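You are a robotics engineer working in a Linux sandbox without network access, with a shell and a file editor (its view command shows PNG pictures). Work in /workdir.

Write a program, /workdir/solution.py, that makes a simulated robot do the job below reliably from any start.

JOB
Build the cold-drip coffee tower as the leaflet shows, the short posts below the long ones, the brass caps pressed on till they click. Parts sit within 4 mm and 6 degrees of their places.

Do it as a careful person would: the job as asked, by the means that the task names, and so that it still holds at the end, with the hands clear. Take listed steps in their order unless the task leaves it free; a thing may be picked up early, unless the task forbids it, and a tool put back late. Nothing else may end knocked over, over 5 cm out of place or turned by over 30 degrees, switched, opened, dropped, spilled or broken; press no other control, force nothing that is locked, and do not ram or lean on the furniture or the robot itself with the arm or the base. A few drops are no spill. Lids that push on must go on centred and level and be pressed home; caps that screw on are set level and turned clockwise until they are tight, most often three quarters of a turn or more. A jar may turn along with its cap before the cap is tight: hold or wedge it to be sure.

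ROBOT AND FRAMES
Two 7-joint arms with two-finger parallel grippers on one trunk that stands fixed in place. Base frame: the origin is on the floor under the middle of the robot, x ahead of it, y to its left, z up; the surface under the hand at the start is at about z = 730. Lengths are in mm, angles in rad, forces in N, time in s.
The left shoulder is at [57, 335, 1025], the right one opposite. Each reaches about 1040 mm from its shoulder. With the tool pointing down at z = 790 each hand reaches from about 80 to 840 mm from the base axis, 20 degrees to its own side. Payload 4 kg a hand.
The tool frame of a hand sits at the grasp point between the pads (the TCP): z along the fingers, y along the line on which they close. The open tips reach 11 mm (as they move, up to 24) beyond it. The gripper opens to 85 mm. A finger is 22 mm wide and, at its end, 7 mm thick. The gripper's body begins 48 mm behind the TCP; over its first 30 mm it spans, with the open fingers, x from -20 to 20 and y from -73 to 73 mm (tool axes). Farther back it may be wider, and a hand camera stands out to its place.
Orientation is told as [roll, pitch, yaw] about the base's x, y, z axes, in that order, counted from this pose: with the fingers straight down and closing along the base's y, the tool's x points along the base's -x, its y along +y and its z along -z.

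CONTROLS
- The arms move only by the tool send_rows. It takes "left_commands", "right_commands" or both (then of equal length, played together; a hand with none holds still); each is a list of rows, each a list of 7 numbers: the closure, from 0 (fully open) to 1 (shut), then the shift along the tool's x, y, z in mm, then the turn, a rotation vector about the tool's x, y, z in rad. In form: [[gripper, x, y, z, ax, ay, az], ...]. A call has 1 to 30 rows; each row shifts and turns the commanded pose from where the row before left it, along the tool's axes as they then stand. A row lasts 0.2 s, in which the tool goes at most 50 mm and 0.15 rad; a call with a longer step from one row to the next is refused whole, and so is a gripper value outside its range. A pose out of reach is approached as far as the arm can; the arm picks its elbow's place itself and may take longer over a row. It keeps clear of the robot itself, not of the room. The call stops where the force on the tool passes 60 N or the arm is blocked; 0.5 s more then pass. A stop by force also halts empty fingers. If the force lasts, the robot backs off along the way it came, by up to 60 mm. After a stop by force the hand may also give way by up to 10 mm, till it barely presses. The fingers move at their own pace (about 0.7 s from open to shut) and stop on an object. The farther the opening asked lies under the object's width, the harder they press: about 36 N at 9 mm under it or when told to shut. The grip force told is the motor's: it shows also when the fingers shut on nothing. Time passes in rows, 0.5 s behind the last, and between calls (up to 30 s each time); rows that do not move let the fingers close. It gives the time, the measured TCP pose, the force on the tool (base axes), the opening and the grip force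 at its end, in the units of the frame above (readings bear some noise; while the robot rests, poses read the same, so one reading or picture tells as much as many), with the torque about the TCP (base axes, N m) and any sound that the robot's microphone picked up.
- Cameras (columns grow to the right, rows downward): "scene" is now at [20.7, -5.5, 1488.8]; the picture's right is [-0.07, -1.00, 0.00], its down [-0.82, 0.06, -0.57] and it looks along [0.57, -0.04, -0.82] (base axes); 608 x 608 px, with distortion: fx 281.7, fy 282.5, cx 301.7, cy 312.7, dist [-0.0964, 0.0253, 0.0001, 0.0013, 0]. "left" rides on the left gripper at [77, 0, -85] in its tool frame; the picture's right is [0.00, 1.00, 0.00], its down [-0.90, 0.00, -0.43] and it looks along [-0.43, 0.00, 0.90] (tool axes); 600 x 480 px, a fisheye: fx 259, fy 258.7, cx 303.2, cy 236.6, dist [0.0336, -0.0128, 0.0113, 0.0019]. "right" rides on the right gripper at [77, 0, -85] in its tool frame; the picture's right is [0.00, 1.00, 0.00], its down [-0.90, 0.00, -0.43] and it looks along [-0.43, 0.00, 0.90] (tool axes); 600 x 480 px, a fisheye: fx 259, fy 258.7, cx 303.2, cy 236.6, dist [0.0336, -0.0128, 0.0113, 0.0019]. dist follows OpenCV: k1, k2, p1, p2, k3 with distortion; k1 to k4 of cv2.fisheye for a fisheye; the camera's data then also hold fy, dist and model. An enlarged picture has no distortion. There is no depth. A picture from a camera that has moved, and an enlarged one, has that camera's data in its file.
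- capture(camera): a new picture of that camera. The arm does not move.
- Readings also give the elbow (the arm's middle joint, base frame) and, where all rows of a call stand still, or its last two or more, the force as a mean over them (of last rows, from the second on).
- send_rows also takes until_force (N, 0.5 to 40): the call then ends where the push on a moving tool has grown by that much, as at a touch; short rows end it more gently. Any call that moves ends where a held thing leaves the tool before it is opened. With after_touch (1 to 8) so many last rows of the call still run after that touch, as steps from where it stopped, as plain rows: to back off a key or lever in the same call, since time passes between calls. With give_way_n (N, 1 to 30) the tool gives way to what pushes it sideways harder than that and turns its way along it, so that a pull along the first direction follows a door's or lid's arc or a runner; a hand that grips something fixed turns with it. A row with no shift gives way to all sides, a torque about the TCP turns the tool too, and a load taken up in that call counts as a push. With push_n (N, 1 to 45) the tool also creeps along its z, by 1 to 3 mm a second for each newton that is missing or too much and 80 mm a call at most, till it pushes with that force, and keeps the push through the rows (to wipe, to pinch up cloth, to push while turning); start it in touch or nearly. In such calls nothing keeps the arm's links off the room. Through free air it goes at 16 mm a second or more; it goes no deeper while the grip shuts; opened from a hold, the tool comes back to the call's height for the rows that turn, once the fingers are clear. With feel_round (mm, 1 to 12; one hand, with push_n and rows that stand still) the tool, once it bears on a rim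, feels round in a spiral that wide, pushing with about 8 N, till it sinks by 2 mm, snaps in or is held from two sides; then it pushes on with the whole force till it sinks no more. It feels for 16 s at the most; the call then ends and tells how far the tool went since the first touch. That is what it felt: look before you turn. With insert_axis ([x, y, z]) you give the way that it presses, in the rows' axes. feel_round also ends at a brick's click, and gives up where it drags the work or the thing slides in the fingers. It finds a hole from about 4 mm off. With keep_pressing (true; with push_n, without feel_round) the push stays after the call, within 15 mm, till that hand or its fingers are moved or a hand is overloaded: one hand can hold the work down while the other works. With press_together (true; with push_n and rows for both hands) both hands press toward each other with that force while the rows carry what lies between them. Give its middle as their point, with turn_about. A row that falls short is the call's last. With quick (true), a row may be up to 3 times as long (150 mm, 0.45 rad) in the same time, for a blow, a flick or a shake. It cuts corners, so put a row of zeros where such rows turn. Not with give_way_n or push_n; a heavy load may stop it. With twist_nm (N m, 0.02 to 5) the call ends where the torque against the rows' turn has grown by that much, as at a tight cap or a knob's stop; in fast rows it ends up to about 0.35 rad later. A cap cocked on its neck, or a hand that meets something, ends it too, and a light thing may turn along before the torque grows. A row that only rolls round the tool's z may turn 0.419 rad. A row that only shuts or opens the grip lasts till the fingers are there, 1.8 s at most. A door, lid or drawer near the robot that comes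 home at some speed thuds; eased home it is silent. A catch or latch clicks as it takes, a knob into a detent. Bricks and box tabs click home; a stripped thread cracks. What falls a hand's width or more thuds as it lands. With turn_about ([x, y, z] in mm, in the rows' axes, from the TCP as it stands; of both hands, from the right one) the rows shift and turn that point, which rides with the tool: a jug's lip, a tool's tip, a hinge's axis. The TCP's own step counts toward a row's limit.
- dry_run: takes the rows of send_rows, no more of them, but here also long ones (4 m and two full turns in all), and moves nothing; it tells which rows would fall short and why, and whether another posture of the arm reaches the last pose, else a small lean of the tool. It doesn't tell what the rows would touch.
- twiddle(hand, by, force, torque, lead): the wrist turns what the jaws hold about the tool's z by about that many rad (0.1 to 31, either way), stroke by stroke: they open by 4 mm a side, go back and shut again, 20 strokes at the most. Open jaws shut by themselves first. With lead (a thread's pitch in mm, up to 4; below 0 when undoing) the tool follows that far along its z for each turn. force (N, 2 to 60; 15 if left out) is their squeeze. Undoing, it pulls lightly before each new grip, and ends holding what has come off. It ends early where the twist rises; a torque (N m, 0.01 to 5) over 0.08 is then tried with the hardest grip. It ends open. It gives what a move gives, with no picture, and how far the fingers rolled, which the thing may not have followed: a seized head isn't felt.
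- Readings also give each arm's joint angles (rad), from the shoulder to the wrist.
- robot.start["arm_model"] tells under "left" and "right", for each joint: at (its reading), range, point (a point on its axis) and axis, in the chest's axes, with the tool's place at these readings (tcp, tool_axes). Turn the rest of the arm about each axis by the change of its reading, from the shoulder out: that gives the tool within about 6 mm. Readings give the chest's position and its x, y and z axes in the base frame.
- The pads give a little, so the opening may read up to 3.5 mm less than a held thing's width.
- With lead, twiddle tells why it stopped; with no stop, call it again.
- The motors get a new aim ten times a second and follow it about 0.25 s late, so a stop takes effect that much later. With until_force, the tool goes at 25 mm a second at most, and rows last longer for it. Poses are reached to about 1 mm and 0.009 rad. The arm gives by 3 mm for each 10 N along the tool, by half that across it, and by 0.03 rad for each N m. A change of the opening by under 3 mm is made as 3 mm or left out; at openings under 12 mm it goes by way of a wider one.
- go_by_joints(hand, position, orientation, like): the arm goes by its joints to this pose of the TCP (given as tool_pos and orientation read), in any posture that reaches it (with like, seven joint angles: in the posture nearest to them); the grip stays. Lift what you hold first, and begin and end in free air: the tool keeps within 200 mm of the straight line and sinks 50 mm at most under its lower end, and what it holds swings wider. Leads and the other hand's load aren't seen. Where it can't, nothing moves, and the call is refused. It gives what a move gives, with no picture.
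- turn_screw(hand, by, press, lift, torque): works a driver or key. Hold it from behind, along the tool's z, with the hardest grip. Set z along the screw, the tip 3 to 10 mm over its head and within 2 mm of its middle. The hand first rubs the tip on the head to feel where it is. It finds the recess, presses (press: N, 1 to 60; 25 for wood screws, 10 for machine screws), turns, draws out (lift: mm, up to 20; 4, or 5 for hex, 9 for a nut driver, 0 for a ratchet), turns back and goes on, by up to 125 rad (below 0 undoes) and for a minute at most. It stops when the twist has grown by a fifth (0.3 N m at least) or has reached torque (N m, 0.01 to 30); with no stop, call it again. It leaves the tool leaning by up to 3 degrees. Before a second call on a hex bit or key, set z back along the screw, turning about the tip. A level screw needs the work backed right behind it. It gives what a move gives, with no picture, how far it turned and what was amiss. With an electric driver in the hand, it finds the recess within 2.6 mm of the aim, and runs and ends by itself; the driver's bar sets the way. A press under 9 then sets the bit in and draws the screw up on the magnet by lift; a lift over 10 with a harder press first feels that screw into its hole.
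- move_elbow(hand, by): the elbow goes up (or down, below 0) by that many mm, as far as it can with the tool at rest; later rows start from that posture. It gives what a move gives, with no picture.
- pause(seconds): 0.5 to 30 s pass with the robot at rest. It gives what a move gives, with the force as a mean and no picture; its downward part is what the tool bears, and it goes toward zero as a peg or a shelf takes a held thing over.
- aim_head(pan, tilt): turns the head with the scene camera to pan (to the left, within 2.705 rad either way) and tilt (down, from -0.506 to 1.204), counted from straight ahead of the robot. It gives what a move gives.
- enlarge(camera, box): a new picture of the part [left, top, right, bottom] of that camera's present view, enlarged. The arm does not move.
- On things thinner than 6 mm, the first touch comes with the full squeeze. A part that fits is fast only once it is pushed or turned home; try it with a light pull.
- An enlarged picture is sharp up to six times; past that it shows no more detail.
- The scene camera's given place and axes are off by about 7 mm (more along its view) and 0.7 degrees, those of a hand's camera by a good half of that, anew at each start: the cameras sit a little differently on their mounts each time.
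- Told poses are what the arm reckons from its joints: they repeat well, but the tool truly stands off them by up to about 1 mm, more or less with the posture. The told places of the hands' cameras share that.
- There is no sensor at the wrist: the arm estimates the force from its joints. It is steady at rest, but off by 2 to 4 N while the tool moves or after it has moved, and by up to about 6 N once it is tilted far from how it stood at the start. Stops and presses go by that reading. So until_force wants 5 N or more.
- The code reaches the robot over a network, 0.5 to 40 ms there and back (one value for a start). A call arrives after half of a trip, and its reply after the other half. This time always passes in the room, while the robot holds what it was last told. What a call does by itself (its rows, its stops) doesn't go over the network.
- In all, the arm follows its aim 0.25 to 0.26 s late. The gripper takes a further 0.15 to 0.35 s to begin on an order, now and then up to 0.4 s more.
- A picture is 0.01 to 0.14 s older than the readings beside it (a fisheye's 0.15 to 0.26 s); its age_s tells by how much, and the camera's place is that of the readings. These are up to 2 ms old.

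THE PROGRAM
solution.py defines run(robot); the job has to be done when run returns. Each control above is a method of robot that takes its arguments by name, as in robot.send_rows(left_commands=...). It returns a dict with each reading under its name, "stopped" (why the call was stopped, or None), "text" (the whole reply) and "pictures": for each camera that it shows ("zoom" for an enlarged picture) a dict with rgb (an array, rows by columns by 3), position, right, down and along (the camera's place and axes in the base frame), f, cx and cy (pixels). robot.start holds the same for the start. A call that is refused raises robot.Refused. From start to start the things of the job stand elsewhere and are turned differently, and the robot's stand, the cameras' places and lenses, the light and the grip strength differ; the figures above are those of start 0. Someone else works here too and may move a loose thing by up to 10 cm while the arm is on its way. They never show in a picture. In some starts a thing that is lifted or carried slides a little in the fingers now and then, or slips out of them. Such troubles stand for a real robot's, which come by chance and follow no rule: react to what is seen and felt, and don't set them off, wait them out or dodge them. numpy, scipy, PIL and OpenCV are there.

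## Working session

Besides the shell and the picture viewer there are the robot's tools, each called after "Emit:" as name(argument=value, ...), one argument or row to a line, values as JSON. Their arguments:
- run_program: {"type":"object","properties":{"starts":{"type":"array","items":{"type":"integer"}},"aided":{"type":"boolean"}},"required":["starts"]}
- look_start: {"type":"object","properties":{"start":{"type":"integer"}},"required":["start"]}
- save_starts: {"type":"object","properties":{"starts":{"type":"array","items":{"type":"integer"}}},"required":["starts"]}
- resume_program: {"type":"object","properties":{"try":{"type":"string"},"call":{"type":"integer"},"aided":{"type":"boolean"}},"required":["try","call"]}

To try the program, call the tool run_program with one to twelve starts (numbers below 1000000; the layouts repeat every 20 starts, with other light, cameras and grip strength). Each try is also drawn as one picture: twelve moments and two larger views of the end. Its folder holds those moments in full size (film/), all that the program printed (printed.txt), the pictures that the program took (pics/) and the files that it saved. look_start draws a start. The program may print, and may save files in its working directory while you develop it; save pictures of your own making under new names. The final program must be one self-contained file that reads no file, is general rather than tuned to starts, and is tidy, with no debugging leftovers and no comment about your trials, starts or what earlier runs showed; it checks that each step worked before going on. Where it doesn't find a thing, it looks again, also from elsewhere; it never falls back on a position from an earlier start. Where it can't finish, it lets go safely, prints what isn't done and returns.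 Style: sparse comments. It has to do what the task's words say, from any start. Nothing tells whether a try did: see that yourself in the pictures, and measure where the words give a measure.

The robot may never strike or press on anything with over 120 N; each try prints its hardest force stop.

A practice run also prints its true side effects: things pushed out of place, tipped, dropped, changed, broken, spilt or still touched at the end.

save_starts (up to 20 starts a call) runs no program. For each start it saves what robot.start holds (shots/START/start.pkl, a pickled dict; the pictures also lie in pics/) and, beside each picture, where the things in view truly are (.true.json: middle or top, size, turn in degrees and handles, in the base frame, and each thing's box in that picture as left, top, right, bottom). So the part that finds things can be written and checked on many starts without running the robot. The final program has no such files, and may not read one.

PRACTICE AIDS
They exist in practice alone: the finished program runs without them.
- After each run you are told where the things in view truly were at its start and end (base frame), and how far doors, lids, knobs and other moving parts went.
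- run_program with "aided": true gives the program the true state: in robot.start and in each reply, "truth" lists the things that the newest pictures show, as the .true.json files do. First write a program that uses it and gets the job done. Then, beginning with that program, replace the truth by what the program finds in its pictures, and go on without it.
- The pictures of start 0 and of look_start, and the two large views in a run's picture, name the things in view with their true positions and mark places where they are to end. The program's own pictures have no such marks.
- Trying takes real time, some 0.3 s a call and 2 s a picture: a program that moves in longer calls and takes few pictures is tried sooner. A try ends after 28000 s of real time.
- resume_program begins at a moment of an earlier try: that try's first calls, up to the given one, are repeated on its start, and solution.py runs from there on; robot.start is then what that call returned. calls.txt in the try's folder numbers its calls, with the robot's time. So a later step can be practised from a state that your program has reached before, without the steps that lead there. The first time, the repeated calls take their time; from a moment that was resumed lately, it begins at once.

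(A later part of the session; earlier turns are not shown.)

```bash
cd /workdir && cat src/5_finding.py src/6_robot.py
```

```text
# ---------------------------------------------------------------- finding things on the table

PLAN_STEP = 4.0
PLAN = np.stack(np.meshgrid(np.arange(180, 1400, PLAN_STEP), np.arange(-800, 800, PLAN_STEP), TABLE_Z,
                            indexing='ij'), -1)[:, :, 0]


def above(value, limit, softness):
    return 0.5 + 0.5 * np.tanh((value - limit) / softness)


def materials(view):
    """How much each pixel looks like each material, judged against the table's blue."""
    colours = log_colours(cv2.GaussianBlur(np.float32(view.picture['rgb']), (0, 0), 1.2))
    pixels = view.project(PLAN)
    seen = sample(colours, pixels)[view.shows(pixels)]
    seen = seen[seen[:, 2] > np.percentile(seen[:, 2], 30)]
    blue = seen[:, 1] - seen[:, 0]
    red, blue, light = np.moveaxis(colours - np.median(seen[blue > np.percentile(blue, 80)], 0), -1, 0)
    warm, yellow = above(red, 0.25, 0.05), above(-blue, 1.05 * red, 0.07)
    brass = above(-blue, 0.62, 0.08) * above(-blue, 1.5 * red, 0.1)
    table = above(blue - red, -0.17, 0.05)
    size = int(0.12 * view.picture['f']) | 1
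    around = cv2.blur(table * blue, (size, size)) / (cv2.blur(table, (size, size)) + 1e-3)
    return {'table': table, 'dark': warm * (1 - yellow), 'pale': warm * yellow * (1 - brass), 'brass': brass,
            'white': (1 - table) * (1 - warm) * above(light, 0.1, 0.1),
            'glass': above(around - blue, 0.025, 0.025) * above(blue - red, -0.26, 0.04)}


def largest_patch(mask, opening):
    mask = cv2.morphologyEx(mask.astype(np.uint8), cv2.MORPH_OPEN, np.ones((opening, opening), np.uint8))
    count, labels, stats, _ = cv2.connectedComponentsWithStats(mask)
    if count < 2:
        return np.zeros((0, 2), np.float32)
    return np.float32(PLAN[labels == 1 + stats[1:, cv2.CC_STAT_AREA].argmax()][:, :2])


def on_plan(view, image):
    pixels = view.project(PLAN)
    return sample(np.float32(image), pixels) * view.shows(pixels)


def find_table(view):
    """The middle of the table's top as a pose, and its half sizes."""
    patch = largest_patch(cv2.blur(on_plan(view, materials(view)['table']), (3, 3)) > 0.5, 3)
    if len(patch) * PLAN_STEP ** 2 < 1e5:
        raise Trouble('the table is not in sight')
    yaw = (np.radians(cv2.minAreaRect(patch)[2]) + np.pi / 4) % (np.pi / 2) - np.pi / 4
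    local = patch @ turn(2, yaw)[:2, :2]
    low, high = np.percentile(local, [0.2, 99.8], axis=0)
    low[0] = np.percentile(local[(local[:, 1] < low[1] + 60) | (local[:, 1] > high[1] - 60), 0], 0.5)
    return spun(yaw) @ pose([*(low + high) / 2, TABLE_Z]), (high - low) / 2 + PLAN_STEP / 2


def within(frame, half, points, margin=0.0):
    return (np.abs(carry(inverse(frame), points)[..., :2]) < half[:2] + margin).all(-1)


def find_leaflet(view, table):
    """A box round the standing leaflet, or None."""
    white = cv2.morphologyEx(on_plan(view, materials(view)['white']), cv2.MORPH_CLOSE, np.ones((9, 9))) > 0.4
    patch = largest_patch(white & within(*table, PLAN, -10), 3)
    if len(patch) * PLAN_STEP ** 2 < 6000:
        return None
    corners = cv2.convexHull(patch)[:, 0]
    sides = np.roll(corners, -1, 0) - corners
    sides = unit(sides[np.abs(sides[:, 1]) > 2 * np.abs(sides[:, 0])])
    axes = [turn(2, np.arctan(-x / y)) for x, y in sides]
    front = min(axes, key=lambda a: (patch @ a[:2, 0]).mean() - (patch @ a[:2, 0]).min())
    local = patch @ front[:2, :2]
    foot = local[:, 0].min()
    left, right = np.percentile(local[local[:, 0] < foot + 80, 1], [100, 0])
    return pose(front @ [foot + 95, (left + right) / 2, TABLE_Z], front), np.array([103, (left - right) / 2 + 10, 320])


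def resting_poses(shape):
    """The poses in which a shape can lie still with its middle over the origin; standing comes first."""
    corners = shape.bodies[0].corners - [0, shape.height / 2]
    hull = cv2.convexHull(np.float32(np.vstack([corners, corners * [-1, 1]])))[:, 0]
    found = [pose()]
    for a, b in zip(hull, np.roll(hull, -1, 0)):
        along = unit(b - a)
        out = along[::-1] * [1, -1]
        if out[0] > -1e-6 and out[1] > -0.99 and a @ along < 3 and b @ along > -3 and (b - a) @ along > 9:
            tilt = np.arctan2(out[0], -out[1])
            found.append(pose(UP * (a @ out), turn(1, tilt)) @ pose(-UP * shape.height / 2))
    return found


RACK_SLOTS = [(shape, np.array([x, y, 14.0])) for shape, x in ((LONG_POST, 30), (SHORT_POST, -30)) for y in (-60, 0, 60)]
RACK_HALF, BLOCK_HALF = np.array([55, 85, 32.0]), np.array([70, 32, 38.0])
BLOCK_HOLE, FLASK_RISE, VALVE_RISE = 37.0, 26.0, 6.0
FULL_TURN = np.arange(0, 2 * np.pi, np.pi / 10)


class Finder:
    """Looks for shapes in one view; what has been found is blanked out for later searches."""
    STEP = 2.5

    def __init__(self, view, table):
        self.view, self.found = view, []
        self.maps, self.edges = materials(view), edge_field(view, 0.9, 1.2)
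        x, y = (np.arange(-half, half, self.STEP) for half in table[1])
        self.grid = np.stack(np.meshgrid(x, y, 0, indexing='ij'), -1)[:, :, 0]
        self.table = table[0]
        self.places = carry(self.table, self.grid.reshape(-1, 3))

    def claim(self, part):
        self.found.append(part)
        for radius, low, high in part.shape.hull:
            rims = np.vstack([circle(radius + 1, z, 8)[0] for z in (low, high)])
            shadow = cv2.convexHull(np.int32(np.clip(self.view.project(carry(part.frame, rims)), -5000, 5000)))
            for name, image in self.maps.items():
                if (name == 'glass') == (part.shape.material == 'glass'):
                    cv2.fillConvexPoly(image, shadow, 0)

    def read(self, image, points):
        pixels = self.view.project(points.reshape(-1, 3))
        values = [sample(image, some[None])[0] for some in np.array_split(pixels, len(pixels) // 30000 + 1)]
        return (np.concatenate(values) * self.view.shows(pixels)).reshape(points.shape[:-1])

    def nearby(self, material, points, reach):
        """The share of a material round each point."""
        size = 2 * int(reach * self.view.scale(points.mean(0))) + 1
        return self.read(cv2.blur(self.maps[material], (size, size)), points)

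    def scores(self, shape, rest, places):
        """Fit of colour and outline for a shape that rests so at each of the places."""
        scores, probes = np.zeros(len(places)), carry(rest, shape.balls()[:, :3])
        some = np.flatnonzero(self.nearby(shape.material, places + probes.mean(0), shape.radius) > 0.08)
        for other in self.found:
            if not is_lying(other.frame):
                room = other.shape.radius + min(shape.radius, 23) - 5
                some = some[np.linalg.norm(places[some, :2] - other.frame[:2, 3], axis=1) > room]
        if not len(some):
            return scores
        colour = self.read(self.maps[shape.material], places[some, None] + probes[::1 + len(probes) // 50]).mean(1)
        some, colour = some[colour > 0.25], colour[colour > 0.25]
        tiles = np.round(places[some, :2] / 70) @ [1, 1000]
        for tile in np.unique(tiles):
            frames, tint = shifted(rest, places[some[tiles == tile]]), colour[tiles == tile]
            points, tangents = outline(shape, frames[tint.argmax()], self.view, spacing=10)
            if len(points) >= 8:
                scores[some[tiles == tile]] = match(self.view, self.edges, frames, points, tangents) * np.sqrt(tint)
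        return scores

    def best(self, shape, rests, places):
        """The best score and pose among all these resting poses and places."""
        found = [(0.0, None)]
        for rest in rests if len(places) else ():
            scores = self.scores(shape, rest, places)
            found.append((scores.max(), shifted(rest, places[scores.argmax()])))
        return max(found, key=lambda f: f[0])

    def denies(self, part, others):
        """Whether the part's place is in plain sight and the part is not there."""
        clear, whole = (len(outline(part.shape, part.frame, self.view, some)[0]) for some in (others, ()))
        framed = self.view.shows(self.view.project(carry(part.frame, part.shape.balls()[:, :3])), 10).all()
        if not framed or clear < max(0.7 * whole, 8) or not in_sight(self.view.eye, part.middle[None], self.view.balls)[0]:
            return False
        middle = part.middle * [1, 1, 0]
        return self.best(part.shape, [shifted(part.frame, -middle)], middle + level_grid(7.5, 2.5))[0] < 0.8 * part.shape.telling

    def rack(self, slots):
        """The best score and pose of the rack, going by the posts in these slots."""
        maps = {shape: np.float32(self.scores(shape, pose(slot * UP), self.places)).reshape(self.grid.shape[:2])
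                for shape, slot in dict(slots).items()}
        found = []
        for yaw in np.arange(0, 2 * np.pi, 0.03):
            total = sum(cv2.warpAffine(maps[shape], np.c_[np.eye(2), -(turn(2, yaw) @ slot)[1::-1] / self.STEP],
                                       self.grid.shape[1::-1]) for shape, slot in slots)
            found.append((total.max() / len(slots), self.table @ pose(self.grid.reshape(-1, 3)[total.argmax()], turn(2, yaw))))
        return max(found, key=lambda f: f[0])

    def block(self, flask):
        """The pose of the block that the flask stands in; the flask is at its +x end."""
        frames = pose([*flask.frame[:2, 3], TABLE_Z], turn(2, np.arange(0, 2 * np.pi, 0.03))) @ pose([-BLOCK_HOLE, 0, 0])
        top = np.array([(x, y, BLOCK_HALF[2]) for x in range(-66, 20, 6) for y in (-26, 26)])
        wood = self.read(self.maps['pale'] + self.maps['brass'], carry(frames, top)).mean(1)
        fit = wood - 0.3 * self.read(self.maps['pale'], carry(frames, top * [1, 1.4, 1])).mean(1)
        return frames[np.convolve(np.tile(fit, 3), np.ones(7), 'same')[len(fit):2 * len(fit)].argmax()]


class Room:
    """What is known of the table and the things on it."""
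    ORDER = [BASE, SHELF, SHELF, VALVE, FILTER, STOPPER, FLASK, CYLINDER, CARAFE, CAP, CAP, CAP]

    def __init__(self):
        self.table = self.leaflet = self.rack = self.block = None
        self.posts = [Part(shape, None, lost=True) for shape, _ in RACK_SLOTS]
        self.parts = self.posts + [Part(shape, None, lost=True) for shape in self.ORDER]
        self.base = self.parts[len(self.posts)]

    def standing(self, *but):
        return [p for p in self.parts if not p.lost and not p.held and p not in but]

    def furnish(self, view):
        self.table = find_table(view)
        self.leaflet = find_leaflet(view, self.table)

    def obstacles(self, *but, arms=np.zeros((0, 4)), top=True):
        frame, (deep, wide) = self.table
        boxes = [(frame @ pose([0, -wide - 508, 0]), [2000, 500, 2000]), (frame @ pose([deep + 500, 0, 0]), [500, 2000, 2000]),
                 (frame @ pose([0, wide + 520, -300]), [deep, 500, 330]), (pose([-20, 0, 900]), [130, 190, 700])]
        boxes += [(frame @ pose([0, 0, -50]), [deep, wide, 50])] if top else []
        boxes += [box for box in (self.leaflet, (self.rack, RACK_HALF), (self.block, BLOCK_HALF)) if box and box[0] is not None]
        cylinders = [(p.frame, *c) for p in self.standing(*but) for c in p.shape.hull]
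        if self.base.frame is not None:
            cylinders += [(self.base.frame @ pose(place), 5, 0, BASE_TOP + PEG_LENGTH) for place in POST_PLACES]
        return Obstacles(boxes, cylinders, arms)

    def put(self, part, frame):
        """Notes where a part has been found; the base takes along what is built on it."""
        if part is self.base and part.frame is not None:
            frame = frame @ spun(THIRD * np.round(yaw_of(inverse(frame) @ part.frame) / THIRD))
            for other in self.parts:
                if other.built:
                    other.frame = frame @ inverse(part.frame) @ other.frame
        part.frame, part.lost, part.refuted = frame, False, False

    def take_stock(self, view):
        """Confirms the parts at their places in a wide view and searches for those that are not there."""
        finder = Finder(view, self.table)

        def is_doubtful(part):
            return not part.held and not part.built and (part.lost or finder.denies(part, self.standing(part)))

        racked = [(p, slot) for p, slot in zip(self.posts, RACK_SLOTS) if not p.taken]
        if len(racked) > 2 and sum(is_doubtful(p) for p, _ in racked) > 1:
            score, frame = finder.rack([slot for _, slot in racked])
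            if score > 0.3:
                self.rack = frame
                for part, (_, slot) in racked:
                    self.put(part, frame @ pose(slot))
        doubtful = [part for part in self.parts if is_doubtful(part)]
        for part in self.standing(*doubtful):
            finder.claim(part)
        for upset in (False, True):
            doubtful = [part for part in doubtful if not self.search_for(finder, part, upset)]
        for part in doubtful:
            part.refuted = False
        self.seat_valve()

    def seat_valve(self):
        """A valve next to the flask stands in the block's second hole."""
        valve, flask = (next(p for p in self.parts if p.shape is shape) for shape in (VALVE, FLASK))
        if not (valve.lost or valve.taken or flask.lost) and flask.frame[2, 3] > TABLE_Z + 9 and apart(valve.frame, flask.frame) < 86:
            x, y = flask.frame[:2, 3] - valve.frame[:2, 3]
            self.block = pose([*(valve.frame + flask.frame)[:2, 3] / 2, TABLE_Z], turn(2, np.arctan2(y, x)))
            valve.frame = pose([*valve.frame[:2, 3], TABLE_Z + VALVE_RISE])

    def search_for(self, finder, part, upset):
        """Looks for a part in its usual attitude, or upset; tells whether it was found."""
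        shape, places, rests = part.shape, finder.places, resting_poses(part.shape)
        if part.refuted:
            places = places[np.linalg.norm(places[:, :2] - part.middle[:2], axis=1) > 12]
        elif not part.lost:
            places = places[np.linalg.norm(places[:, :2] - part.middle[:2], axis=1) < 130]
        if (shape is CAP) == upset:
            options = [(rests[:1], places)]
            if shape is FLASK:
                options.append(([pose(UP * FLASK_RISE)], places[finder.nearby('pale', places + UP * BLOCK_HALF[2], 40) > 0.15]))
            if part in self.posts and self.rack is not None:
                options.append((rests[:1], carry(self.rack, np.vstack([slot + level_grid(2.5, 2.5) for _, slot in RACK_SLOTS]))))
        else:
            options = [([spun(yaw) @ rest for rest in rests[1:] for yaw in (FULL_TURN if is_lying(rest) else [0])], places)]
        if upset and (part.frame is None or shape in (BASE, SHELF)):
            return False
        found = [finder.best(shape, *option) for option in options]
        score, frame = found[-1] if found[-1][0] >= shape.telling else found[0]
        if score < shape.telling:
            return False
        if shape in (BASE, SHELF):
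            frame = search(shape, frame @ spun(np.arange(0, THIRD, 0.04)), level_grid(3, 1.5), finder.view, 1.5, finder.found)
        self.put(part, frame)
        if shape is FLASK and frame[2, 3] > TABLE_Z + 9 and not is_lying(frame):
            self.block = finder.block(part)
        finder.claim(part)
        return True


# ---------------------------------------------------------------- driving the arms

SWIVELS = (-0.7, -0.35, 0.0, 0.3, 0.6, 0.9)


class Link:
    """The robot and its latest readings."""

    def __init__(self, robot):
        self.robot, self.now, self.cameras = robot, dict(robot.start), dict(robot.start['pictures'])
        self.heard = []

    def call(self, control, **arguments):
        try:
            reply = getattr(self.robot, control)(**arguments)
        except self.robot.Refused as refusal:
            raise Trouble(f'{control} was refused: {refusal}')
        self.now.update(reply)
        self.heard += re.findall(r'\w+', ' '.join(re.findall(r'heard:(.*)', reply['text'])))
        return reply

    def capture(self, camera):
        return self.call('capture', camera=camera)['pictures'][camera]

    def enlarge(self, camera, centre, size):
        """A square enlargement, moved as far as needed to lie within the camera's picture."""
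        whole = np.array(self.cameras[camera]['rgb'].shape[1::-1])
        size = min(size, whole.min())
        corner = np.clip(centre - size / 2, 0, whole - size)
        box = [int(v) for v in (*corner, *(corner + size))]
        return self.call('enlarge', camera=camera, box=box)['pictures']['zoom']


class Arm:
    def __init__(self, link, name, room):
        self.link, self.name, self.room, self.other = link, name, room, None
        self.side = 1 if name == 'left' else -1
        self.rest = np.array([-0.2 if name == 'left' else 0.05, 0.2, 0, 1.25, 0, 0.7, 1.2])
        self.fix, self.calibrated = np.zeros(6), False
        self.mounts = [inverse(self.tool) @ View(link.cameras[name], self.fix).told]
        self.aim, self.opening = self.tool, FULL_GAP
        self.load = self.hold = self.grip = None        # the part in the fingers, its pose in the tool frame, its grip

    def reading(self, what):
        return np.array(self.link.now[f'{self.name}_{what}'], float)

    @property
    def tool(self):
        return pose(self.reading('tool_pos'), Rotation.from_euler('xyz', self.reading('orientation')).as_matrix() @ FINGERS_DOWN)

    @property
    def q(self):
        return self.reading('joint angles')

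    @property
    def gap(self):
        return float(self.reading('finger_gap'))

    @property
    def mount(self):
        """The camera's told pose in the tool frame, averaged over all pictures."""
        mean = np.mean(self.mounts, 0)
        return pose(mean[:3, 3], Rotation.from_matrix(mean[:3, :3]).as_matrix())

    def balls(self):
        return hand_balls(self.gap, self.load and moved_balls(self.hold, self.load.shape.balls()))

    def obstacles(self, *but, top=True):
        """The room and the other arm in its rest posture."""
        tool, joints = forward(self.other.side, self.other.rest)
        hand = np.vstack([BODY_BALLS[BODY_BALLS[:, 3] > 21], [(0, y, -30, 55) for y in (-25, 25)]])
        return self.room.obstacles(*but, arms=np.vstack([moved_balls(tool, hand), np.c_[link_balls(joints)]]), top=top)

    def postures(self, paths, obstacles, near=None):
        """For each path of tool poses the cost and joint angles of the best posture along it."""
        choices = [(swivel, sign) for swivel in SWIVELS for sign in (1, -1)]
        q = np.stack([backward(self.side, paths, np.full(paths.shape[:-2], s), sign) for s, sign in choices])
        cost = awkwardness(q).max(-1) + np.array([1.5 * (s - 0.1) ** 2 + 0.5 * (sign < 0) for s, sign in choices])[:, None]
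        cost[~(np.abs(np.diff(q, axis=-2)).sum(-2).max(-1) < 1.2)] = np.inf
        fit = np.isfinite(cost)
        if fit.any():
            room = obstacles.link_clearance(forward(self.side, q[fit])[1]).min(-1)
            cost[fit] += np.where(room > 15, np.maximum(0, 45 - room) / 4, np.inf) \
                + 0.3 * np.abs(q[fit][:, 0] - self.rest) @ [1, 1, 1, 0, 1, 0, 0.5]
            cost[fit] += 0 if near is None else 8 * np.abs(q[fit][:, 0] - near).max(1)
        best = cost.argmin(0), np.arange(len(paths))
        return cost[best], q[best]

    def check_load(self):
        if self.load and self.gap < 4:
            part, self.load = self.load, None
            part.frame, part.held, part.lost = self.tool @ self.hold, False, True
            raise Trouble(f'the {part.shape.name} slipped out of the fingers')

    def jump(self, tool, like):
        """One move by the joints."""
        angles = Rotation.from_matrix(tool[:3, :3] @ FINGERS_DOWN).as_euler('xyz')
        reply = self.link.call('go_by_joints', hand=self.name, position=tool[:3, 3].tolist(),
                               orientation=angles.tolist(), like=like.tolist())
        self.aim = self.tool if reply['stopped'] else tool
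        self.check_load()
        if reply['stopped']:
            raise Trouble(f'the {self.name} arm was stopped: {reply["stopped"]}')

    def travel(self, goal, tool=None):
        """Goes to a posture along a clear route."""
        self.other.park()
        self.follow(goal, tool)

    def follow(self, goal, tool=None):
        route = find_route(self.side, self.q, goal, self.balls(), self.obstacles(), self.rest)
        legs = [q for a, b in zip(route, route[1:]) for q in short_legs(self.side, a, b)]
        for q in legs:
            self.jump(tool if q is legs[-1] and tool is not None else forward(self.side, q)[0], q)

    def park(self):
        if np.abs(self.q - self.rest).max() > 0.15:
            self.follow(self.rest)

    def rows(self, steps, **options):
        rows = [[1 - self.opening / FULL_GAP, *map(float, step)] for step in steps]
        return self.link.call('send_rows', **{f'{self.name}_commands': rows}, **options)

    def glide(self, goal, stride=15.0, **options):
        """Moves straight to a tool pose; tells whether it got there without a stop."""
        shift, swing = goal[:3, 3] - self.aim[:3, 3], rotation_between(self.aim, goal)
        count = int(min(max(np.linalg.norm(shift) / stride, np.linalg.norm(swing) / 0.06) + 1, 30))
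        axes = [self.aim[:3, :3] @ Rotation.from_rotvec(swing * k / count).as_matrix() for k in range(count)]
        reply = self.rows([np.r_[shift @ a, swing] / count for a in axes], **options)
        self.aim = self.tool if reply['stopped'] else goal
        self.check_load()
        return not reply['stopped']

    def move(self, goal, stride=15.0):
        if not self.glide(goal, stride):
            raise Trouble(f'the {self.name} hand met something')

    def relax(self):
        """Stops pressing on whatever the hand bears on."""
        self.glide(self.tool)

    def open_to(self, gap):
        self.opening = float(np.clip(gap, 0, FULL_GAP))
        self.rows(np.zeros((1, 6)))

    def look(self, points=None, settle=True):
        """A view from the hand's camera, enlarged to the given points; its tool is the hand's exact pose."""
        if settle:
            time.sleep(0.5)
        if points is None:
            picture = self.link.capture(self.name)
        else:
            whole = View(self.link.cameras[self.name], self.fix)
            whole.frame = self.tool @ self.mount @ nudge(self.fix)
            pixels = np.clip(whole.project(points), 0, whole.image.shape[1::-1])
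            picture = self.link.enlarge(self.name, (pixels.min(0) + pixels.max(0)) / 2, max(np.ptp(pixels, axis=0).max(), 100))
        view = View(picture, self.fix, moved_balls(self.tool, finger_balls(self.gap)))
        self.mounts.append(inverse(self.tool) @ view.told)
        view.tool = view.told @ inverse(self.mount)
        self.check_load()
        return view


def surround(part, margin, frame=None):
    """Points round a part, to frame a picture of it."""
    rims = [circle(r + margin, z, 30)[0] for r, low, high in part.shape.hull for z in (low - margin / 2, high + margin / 2)]
    return carry(part.frame if frame is None else frame, np.vstack(rims))


def calibrate(sightings, sigmas, part_sigma):
    """The camera's fix that best explains sightings (view, part, pose as seen); the parts are moved too."""
    parts = list({part: 0 for _, part, _ in sightings})
    marks = []
    for view, part, seen in sightings:
        points, tangents = outline(part.shape, seen, view, spacing=20)
        marks.append((view, parts.index(part), points, *in_picture(view, seen, points, tangents), view.scale(seen[:3, 3])))

    def placed(x, k):
        dx, dy, yaw = x[6 + 3 * k:9 + 3 * k] * part_sigma
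        return shifted(parts[k].frame, [dx, dy, 0]) @ spun(yaw / 60)

    def misses(x):
        found = [x]
        for view, k, points, pixels, normals, scale in marks:
            view.frame = view.told @ nudge(x[:6] * sigmas)
            miss = ((view.project(carry(placed(x, k), points)) - pixels) * normals).sum(1) / scale
            found.append(miss * 40 / np.sqrt(len(miss)))
        return np.concatenate(found)

    x = np.zeros(6 + 3 * len(parts))
    for slack in (30, 1.5):
        x = least_squares(misses, x, loss='soft_l1', f_scale=slack).x
    error = np.median(np.abs(misses(x))) * np.sqrt(np.mean([len(m[2]) for m in marks])) / 40
    return x[:6] * sigmas, {part: placed(x, k) for k, part in enumerate(parts)}, error
```

```bash
cd /workdir && cat src/7_planning.py src/8_surveying.py
```

```text
# ---------------------------------------------------------------- choosing a grasp

@dataclass(eq=False)
class Grip:
    width: float
    height: float           # of the grasp point on the part's axis
    depth: float            # how far the finger tips reach past that point
    leans: tuple            # angles in degrees between the fingers and the axis
    spare: float = 7        # room on each side of the open fingers
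    offset: float = 0       # of the grasp point along the line of closing
    cost: float = 0

    @property
    def opening(self):
        return min(self.width + 2 * self.spare, FULL_GAP)

    def tool(self, lean, spin):
        """The tool's pose in the part's frame."""
        return pose([0, self.offset, self.height], leaning(0, np.radians(lean), spin)) \
            @ pose([0, 0, self.depth - tip_reach(self.width)])


GRIPS = {
    SHORT_POST: [Grip(20, 82, 14, (20, 30, 40, 60, 75)), Grip(20, 75, 5, (70, 60), cost=8)],
    LONG_POST: [Grip(20, 118, 14, (20, 30, 40, 60, 75)), Grip(20, 105, 5, (70, 60), cost=8)],
    CARAFE: [Grip(68, 24, 10, (55, 65, 45)), Grip(47.5, 80, 10, (30, 20, 45, 60, 90), cost=5)],
    CYLINDER: [Grip(54, 70, 14, (35, 25, 45, 60, 75))],
    FILTER: [Grip(14, 78, 7, (20, 10, 30, 45), spare=6)],
    VALVE: [Grip(52, 42, 6, (25, 35, 15, 45), spare=6), Grip(52, 46, 5, (60,), spare=6, cost=8)],
    FLASK: [Grip(72, 56, 10, (60, 70, 80)), Grip(43, 108, 6, (35, 45, 25, 60), cost=5)],
    STOPPER: [Grip(14, 25, 4.5, (30, 20, 40), spare=6), Grip(50, 12, 5, (45, 60, 75), cost=8)],
    CAP: [Grip(19, 16.5, 5, (70, 80, 60), spare=6)],
    SHELF: [Grip(68, 1 + 11 * np.sin(np.radians(lean)), 0, (lean,), spare=9, offset=offset, cost=lean / 5)
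            for lean in (0, 6, 12, 18, 24, 30) for offset in (-51, 51)],
}
# Further grips that serve only to turn a part round on the table.
TURNING_GRIPS = {
    SHORT_POST: [Grip(20, 60, 5, (90, 105, 120))], LONG_POST: [Grip(20, 80, 5, (90, 105, 120))],
    CARAFE: [Grip(68, 20, 8, (90, 120, 135))], CYLINDER: [Grip(54, 45, 8, (90, 120, 135))],
    FILTER: [Grip(14, 78, 3, (75, 90, 105))], VALVE: [Grip(52, 36, 4, (90, 120, 135))],
    FLASK: [Grip(72, 50, 8, (90, 120))], STOPPER: [Grip(50, 9, 3, (90, 120))],
    CAP: [Grip(19, 11, 5, (90, 105, 115), spare=6)], SHELF: [],
}
SPINS = np.arange(24) * np.pi / 12
LOOK_BACK, LEAVE_BACK, LIFT, HOVER = 80.0, 60.0, 60.0, 22.0
DETOUR_COST = 20


@dataclass
class Seat:
    """Where a part is to go: its pose there, how deep it goes in, and the parts that take it."""
    frame: np.ndarray
    depth: float
    takers: list
    mouth: np.ndarray       # points on the rims or pins that it has to meet


@dataclass
class Plan:
    cost: float
    taking_cost: float
    seat: Seat
    arm: Arm
    grip: Grip
    on_part: np.ndarray     # the tool's pose in the part's frame
    posture: np.ndarray     # for the look before the grasp


def backed(tool, distance):
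    return tool @ pose([0, 0, -distance])


def crowding(obstacles, paths, balls, least=2.0):
    """A cost for how near the hand comes to things along each path."""
    room = obstacles.hand_clearance(paths, balls).min(-1)
    return np.where(room > least, 12 * np.maximum(0, 1 - room / 22) ** 2, np.inf)


def path_costs(arm, paths, balls, obstacles):
    cost, q = arm.postures(paths[:, [0, len(paths[0]) // 2, -1]], obstacles)
    fit = np.isfinite(cost)
    if fit.any():
        cost[fit] += crowding(obstacles, paths[fit], balls)
    return cost, q[:, 0]


def clears_table(tools, grip):
    tips = np.array([(x, y, tip_reach(grip.width)) for x in (-11, 11) for y in (-grip.opening / 2, grip.opening / 2)])
    rest = hand_balls(grip.opening)[PAD_BALLS:]
    return (carry(tools, tips)[..., 2].min(-1) > TABLE_Z + 0.6) \
        & ((carry(tools, rest[:, :3])[..., 2] - rest[:, 3]).min(-1) > TABLE_Z + 5)


def taking(arm, part, grip, on_part):
    """Costs and first postures for taking a part with the tool at these poses on it."""
    tools = part.frame @ on_part
    paths = np.stack([backed(tools, LOOK_BACK), backed(tools, LOOK_BACK / 3), tools,
                      raised(tools, LIFT / 3), raised(tools, LIFT)], 1)
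    cost, q = path_costs(arm, paths, hand_balls(grip.opening), arm.obstacles(part, top=False))
    return np.where(clears_table(tools, grip), cost, np.inf), q


def placing(arm, part, grip, hold, seat):
    """Costs, first postures and the part's spins for all ways to set a part so held on its seat."""
    spins = SPINS[::8] if part.shape is SHELF else SPINS
    tools = seat.frame @ spun(spins) @ inverse(hold)
    paths = np.stack([raised(tools, seat.depth + HOVER), raised(tools, seat.depth / 2), tools,
                      backed(tools, LEAVE_BACK / 3), backed(tools, LEAVE_BACK)], 1)
    obstacles = arm.obstacles(part, *[taker for taker, _ in seat.takers if taker.shape is not BASE], top=False)
    cost, q = path_costs(arm, paths, hand_balls(grip.opening), obstacles)
    return np.where(clears_table(tools, grip), cost, np.inf), q, spins


def plans_for(arms, part, seat):
    """All ways to take a part where it is and set it on a seat."""
    plans = []
    for arm in arms:
        across = max(0, -arm.side * part.frame[1, 3]) / 60
        for grip in GRIPS[part.shape] + ([] if seat.takers else TURNING_GRIPS[part.shape]):
            for rank, lean in enumerate(grip.leans):
                for spin in (np.pi,) if part.shape is CAP and seat.takers else (np.pi, 0):
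                    on_part = spun(SPINS) @ grip.tool(lean, spin)
                    first, q = taking(arm, part, grip, on_part)
                    if np.isfinite(first).any():
                        kinds = on_part[:8 if part.shape is SHELF else 1]
                        second = [placing(arm, part, grip, inverse(tool), seat)[0].min() for tool in kinds]
                        cost = first + np.resize(second, len(SPINS)) + grip.cost + rank + across + 6 * (spin == 0)
                        plans += [Plan(cost[k], first[k], seat, arm, grip, on_part[k], q[k]) for k in np.flatnonzero(cost < np.inf)]
    return plans


def table_seat(frame):
    return Seat(frame, 34, [], frame[None, :3, 3])


def spare_seats(room, part):
    """Roomy spots on the table for a part: standing, or else lying with its top toward the robot."""
    frame, (deep, wide) = room.table
    spots = carry(frame, np.array([(x, y, 0) for x in np.arange(80 - deep, -40, 20) for y in np.arange(130 - wide, wide - 80, 20)]))
    space = room.obstacles(part, top=False).distance(spots + 15 * UP) - part.shape.radius
    worth = np.minimum(space, 80) - np.abs(spots[:, 0] - 540) / 10 - np.abs(np.abs(spots[:, 1]) - 230) / 15 \
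        + np.minimum(np.linalg.norm(spots - room.base.frame[:3, 3], axis=1), 260) / 5
    best = [np.where(side * spots[:, 1] > 0, worth, -999).argmax() for side in (1, -1)]
    best = sorted([k for k in best if space[k] > 15], key=lambda k: -worth[k])
    standing, *others = resting_poses(part.shape)
    rests = ([] if part.shape is CAP else [standing]) + [spun(np.pi) @ rest for rest in others if is_lying(rest)][:1]
    return [table_seat(shifted(rest, spots[k])) for rest in rests for k in best]


def plan_move(arms, part, seat, attempt):
    """The best way to bring a part to its seat, or else to a spot from which that is easier."""
    plans, rng = plans_for(arms, part, seat), np.random.default_rng(attempt)
    for spare in spare_seats(arms[0].room, part):
        if min([plan.cost for plan in plans], default=np.inf) > DETOUR_COST + 12:
            plans += [replace(plan, cost=plan.cost + DETOUR_COST) for plan in plans_for(arms, part, spare)]
    if not plans:
        raise Trouble(f'no hand can take the {part.shape.name} there')
    return min(plans, key=lambda plan: plan.cost + 3 * attempt * rng.random())


def peeking(arm, goal, seat, posture):
    """A tool pose near the one over the seat from which the camera sees the seat past the held part."""
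    over, radius = raised(goal, seat.depth + HOVER) @ inverse(arm.hold), arm.load.shape.radius
    shifts = np.array([turn(2, way) @ [far * (radius + 12), 0, high] for way in SPINS[::2]
                       for far in (0.4, 0.8, 1.3, 1.8) for high in (0, 40)])
    tools, balls, obstacles = shifted(over, shifts), arm.balls(), arm.obstacles()
    seen = np.array([in_sight((tool @ arm.mount)[:3, 3], seat.mouth, moved_balls(tool, balls)).mean() for tool in tools])
    paths = np.stack([tools, shifted(over, shifts / 2)], 1)
    cost, q = arm.postures(paths, obstacles, near=posture)
    cost += crowding(obstacles, paths, balls, least=5) / 2 + np.linalg.norm(shifts, axis=1) / 15 - 25 * seen
    return (tools[cost.argmin()], q[cost.argmin(), 0]) if cost.min() < np.inf else (over, posture)


# ---------------------------------------------------------------- surveying

# The views of the base that calibrate a hand's camera: change of heading, lean, spin, distance.
CALIBRATION_VIEWS = [(0, 0.55, 1, 230), (0, 0.35, 1, 130), (0, 0.3, 0.5, 150), (0, 0.3, 1.5, 150), (-0.6, 0.65, 1, 150)]
HAND_CAMERA_SIGMAS, SCENE_CAMERA_SIGMAS = np.repeat([3.0, 0.006], 3), np.repeat([7.0, 0.012], 3)


class Surveyor:
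    """Calibrates the cameras and keeps the room's contents up to date."""

    def __init__(self, link, room, arms):
        self.link, self.room, self.arms = link, room, arms
        self.scene_fix, self.overview = np.zeros(6), None

    def scene_view(self):
        """The whole table with the arms out of the way, joined from enlargements by the head's camera."""
        for arm in self.arms:
            arm.park()
        self.link.call('aim_head', pan=0, tilt=0.92)
        time.sleep(0.5)
        self.overview = self.link.capture('scene')
        whole = View(self.overview, self.scene_fix)
        if self.room.table is None:
            self.room.furnish(whole)
        frame, (deep, wide) = self.room.table
        corners = [(x, y, z) for x in (-deep, 0.7 * deep) for y in (-wide, wide) for z in (0, 60)]
        pixels = whole.project(carry(frame, np.array(corners)))
        size, low, high = 0.44 * whole.picture['f'], pixels.min(0) - 4, pixels.max(0) + 4
        u, v = (np.linspace(a + size / 2, b - size / 2, int((b - a) / (0.92 * size)) + 1) for a, b in zip(low, high))
        return View(stitch([self.link.enlarge('scene', np.array([a, b]), size) for a in u for b in v]), self.scene_fix)

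    @staticmethod
    def face(arm, target, swing, lean, spin, distance, clearance=45):
        """Points the hand at a target from a distance, or from higher up if need be; tells whether it could."""
        x, y = target[:2] - [59, arm.side * 335]
        axes = leaning(np.arctan2(y, x) + arm.side * swing, lean, spin * np.pi)
        tools, obstacles = raised(backed(pose(target, axes), distance), np.arange(0, 150, 15.0)), arm.obstacles()
        cost, q = arm.postures(tools[:, None], obstacles)
        usable = (cost < 12) & (obstacles.hand_clearance(tools, arm.balls()) > clearance)
        if usable.any():
            arm.travel(q[usable.argmax(), 0])
        return usable.any()

    def calibrate_hand(self, arm):
        """Finds how the hand's camera sits from views of the base and the shelves, and gives the parts so measured."""
        room, base, sightings = self.room, self.room.base, []
        for stance in CALIBRATION_VIEWS:
            if not self.face(arm, base.frame[:3, 3] + 40 * UP, *stance, clearance=45 if sightings else 75):
                continue
            for part in room.standing():
                if part.shape in (BASE, SHELF) and unit(part.middle - arm.tool[:3, 3]) @ (arm.tool @ arm.mount)[:3, 2] > 0.55:
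                    known = any(part is s[1] for s in sightings)
                    view = arm.look(surround(part, 15 if known else 35), settle=part is base)
                    frame, fit = (settle if known else locate)(part, view, 12 if known else 40, room.standing(part),
                                                                 (3, 3, 3, 0.01, 0.01, 0.05))
                    if fit > 0.4:
                        part.frame = part.frame if known else pose([*frame[:2, 3], TABLE_Z], turn(2, yaw_of(frame)))
                        sightings.append((view, part, frame))
                    elif part is base and sum(s[1] is base for s in sightings) < 3:
                        raise Trouble('the base is not where it was')
        if sum(s[1] is base for s in sightings) < 3:
            raise Trouble(f'the {arm.name} camera did not get enough views of the base')
        fix, frames, error = calibrate(sightings, HAND_CAMERA_SIGMAS, 10)
        if error > 0.5:
            raise Trouble(f'the views of the {arm.name} camera do not agree')
        arm.fix, arm.calibrated = fix, True
        for part, frame in frames.items():
            room.put(part, frame)
        return list(frames)

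    def calibrate_scene(self, anchors, first_frames):
        """Finds how the head's camera sits from parts that a hand has measured, and takes stock afresh."""
        room, view, sightings = self.room, self.scene_view(), []
        for part in anchors:
            seen, fit = settle(Part(part.shape, first_frames[part]), view, 3, [], (3, 3, 0, 0, 0, 0.05))
            if fit > 0.4:
                sightings.append((view, part, seen @ spun(THIRD * np.round(yaw_of(inverse(seen) @ part.frame) / THIRD))))
        if sightings:
            self.scene_fix = calibrate(sightings, SCENE_CAMERA_SIGMAS, 0.01)[0]
        for part in room.standing(*anchors):
            part.frame, part.lost = None, True
        room.furnish(View(self.overview, self.scene_fix))
        room.take_stock(View(view.picture, self.scene_fix))

    def get_ready(self):
        left, right = self.arms
        self.survey([self.room.base])
        if not left.calibrated:
            first_frames = {part: part.frame for part in self.room.standing()}
            self.calibrate_scene(self.calibrate_hand(left), first_frames)
        self.calibrate_hand(right)

    def survey(self, wanted):
        """Looks the table over again, and through the hands' cameras while a wanted part stays lost."""
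        self.room.take_stock(self.scene_view())
        self.seek(wanted)

    def seek(self, wanted):
        frame, (deep, wide) = self.room.table
        spots = list(carry(frame, np.array([(x * deep, y * wide, 0) for x in (-0.6, 0.1) for y in (-0.65, 0, 0.65)])))
        spots = [p.middle * [1, 1, 0] + TABLE_Z * UP for p in wanted if p.lost and p.frame is not None] + spots
        for spot in spots:
            for arm in sorted(self.arms, key=lambda arm: -arm.side * spot[1]):
                if any(p.lost for p in wanted) and not arm.load and self.face(arm, spot, 0, 0.6, 1, 270, clearance=75):
                    self.room.take_stock(arm.look())
        for part in wanted:
            if part.lost:
                raise Trouble(f'the {part.shape.name} is nowhere to be seen')

    def measure_base(self):
        """Finds the base, and with it the tower, in a close view by an empty hand."""
        base = self.room.base
        for arm in [arm for arm in self.arms if not arm.load]:
            for lean, distance in ((0.8, 200), (1.05, 230), (0.55, 230)):
                if self.face(arm, base.frame[:3, 3] + 40 * UP, 0, lean, 1, distance):
                    frame, fit = locate(base, arm.look(surround(base, 35)), 30, self.room.standing(base))
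                    if fit > 0.5:
                        return self.room.put(base, frame)
        raise Trouble('the base is not where it was')
```

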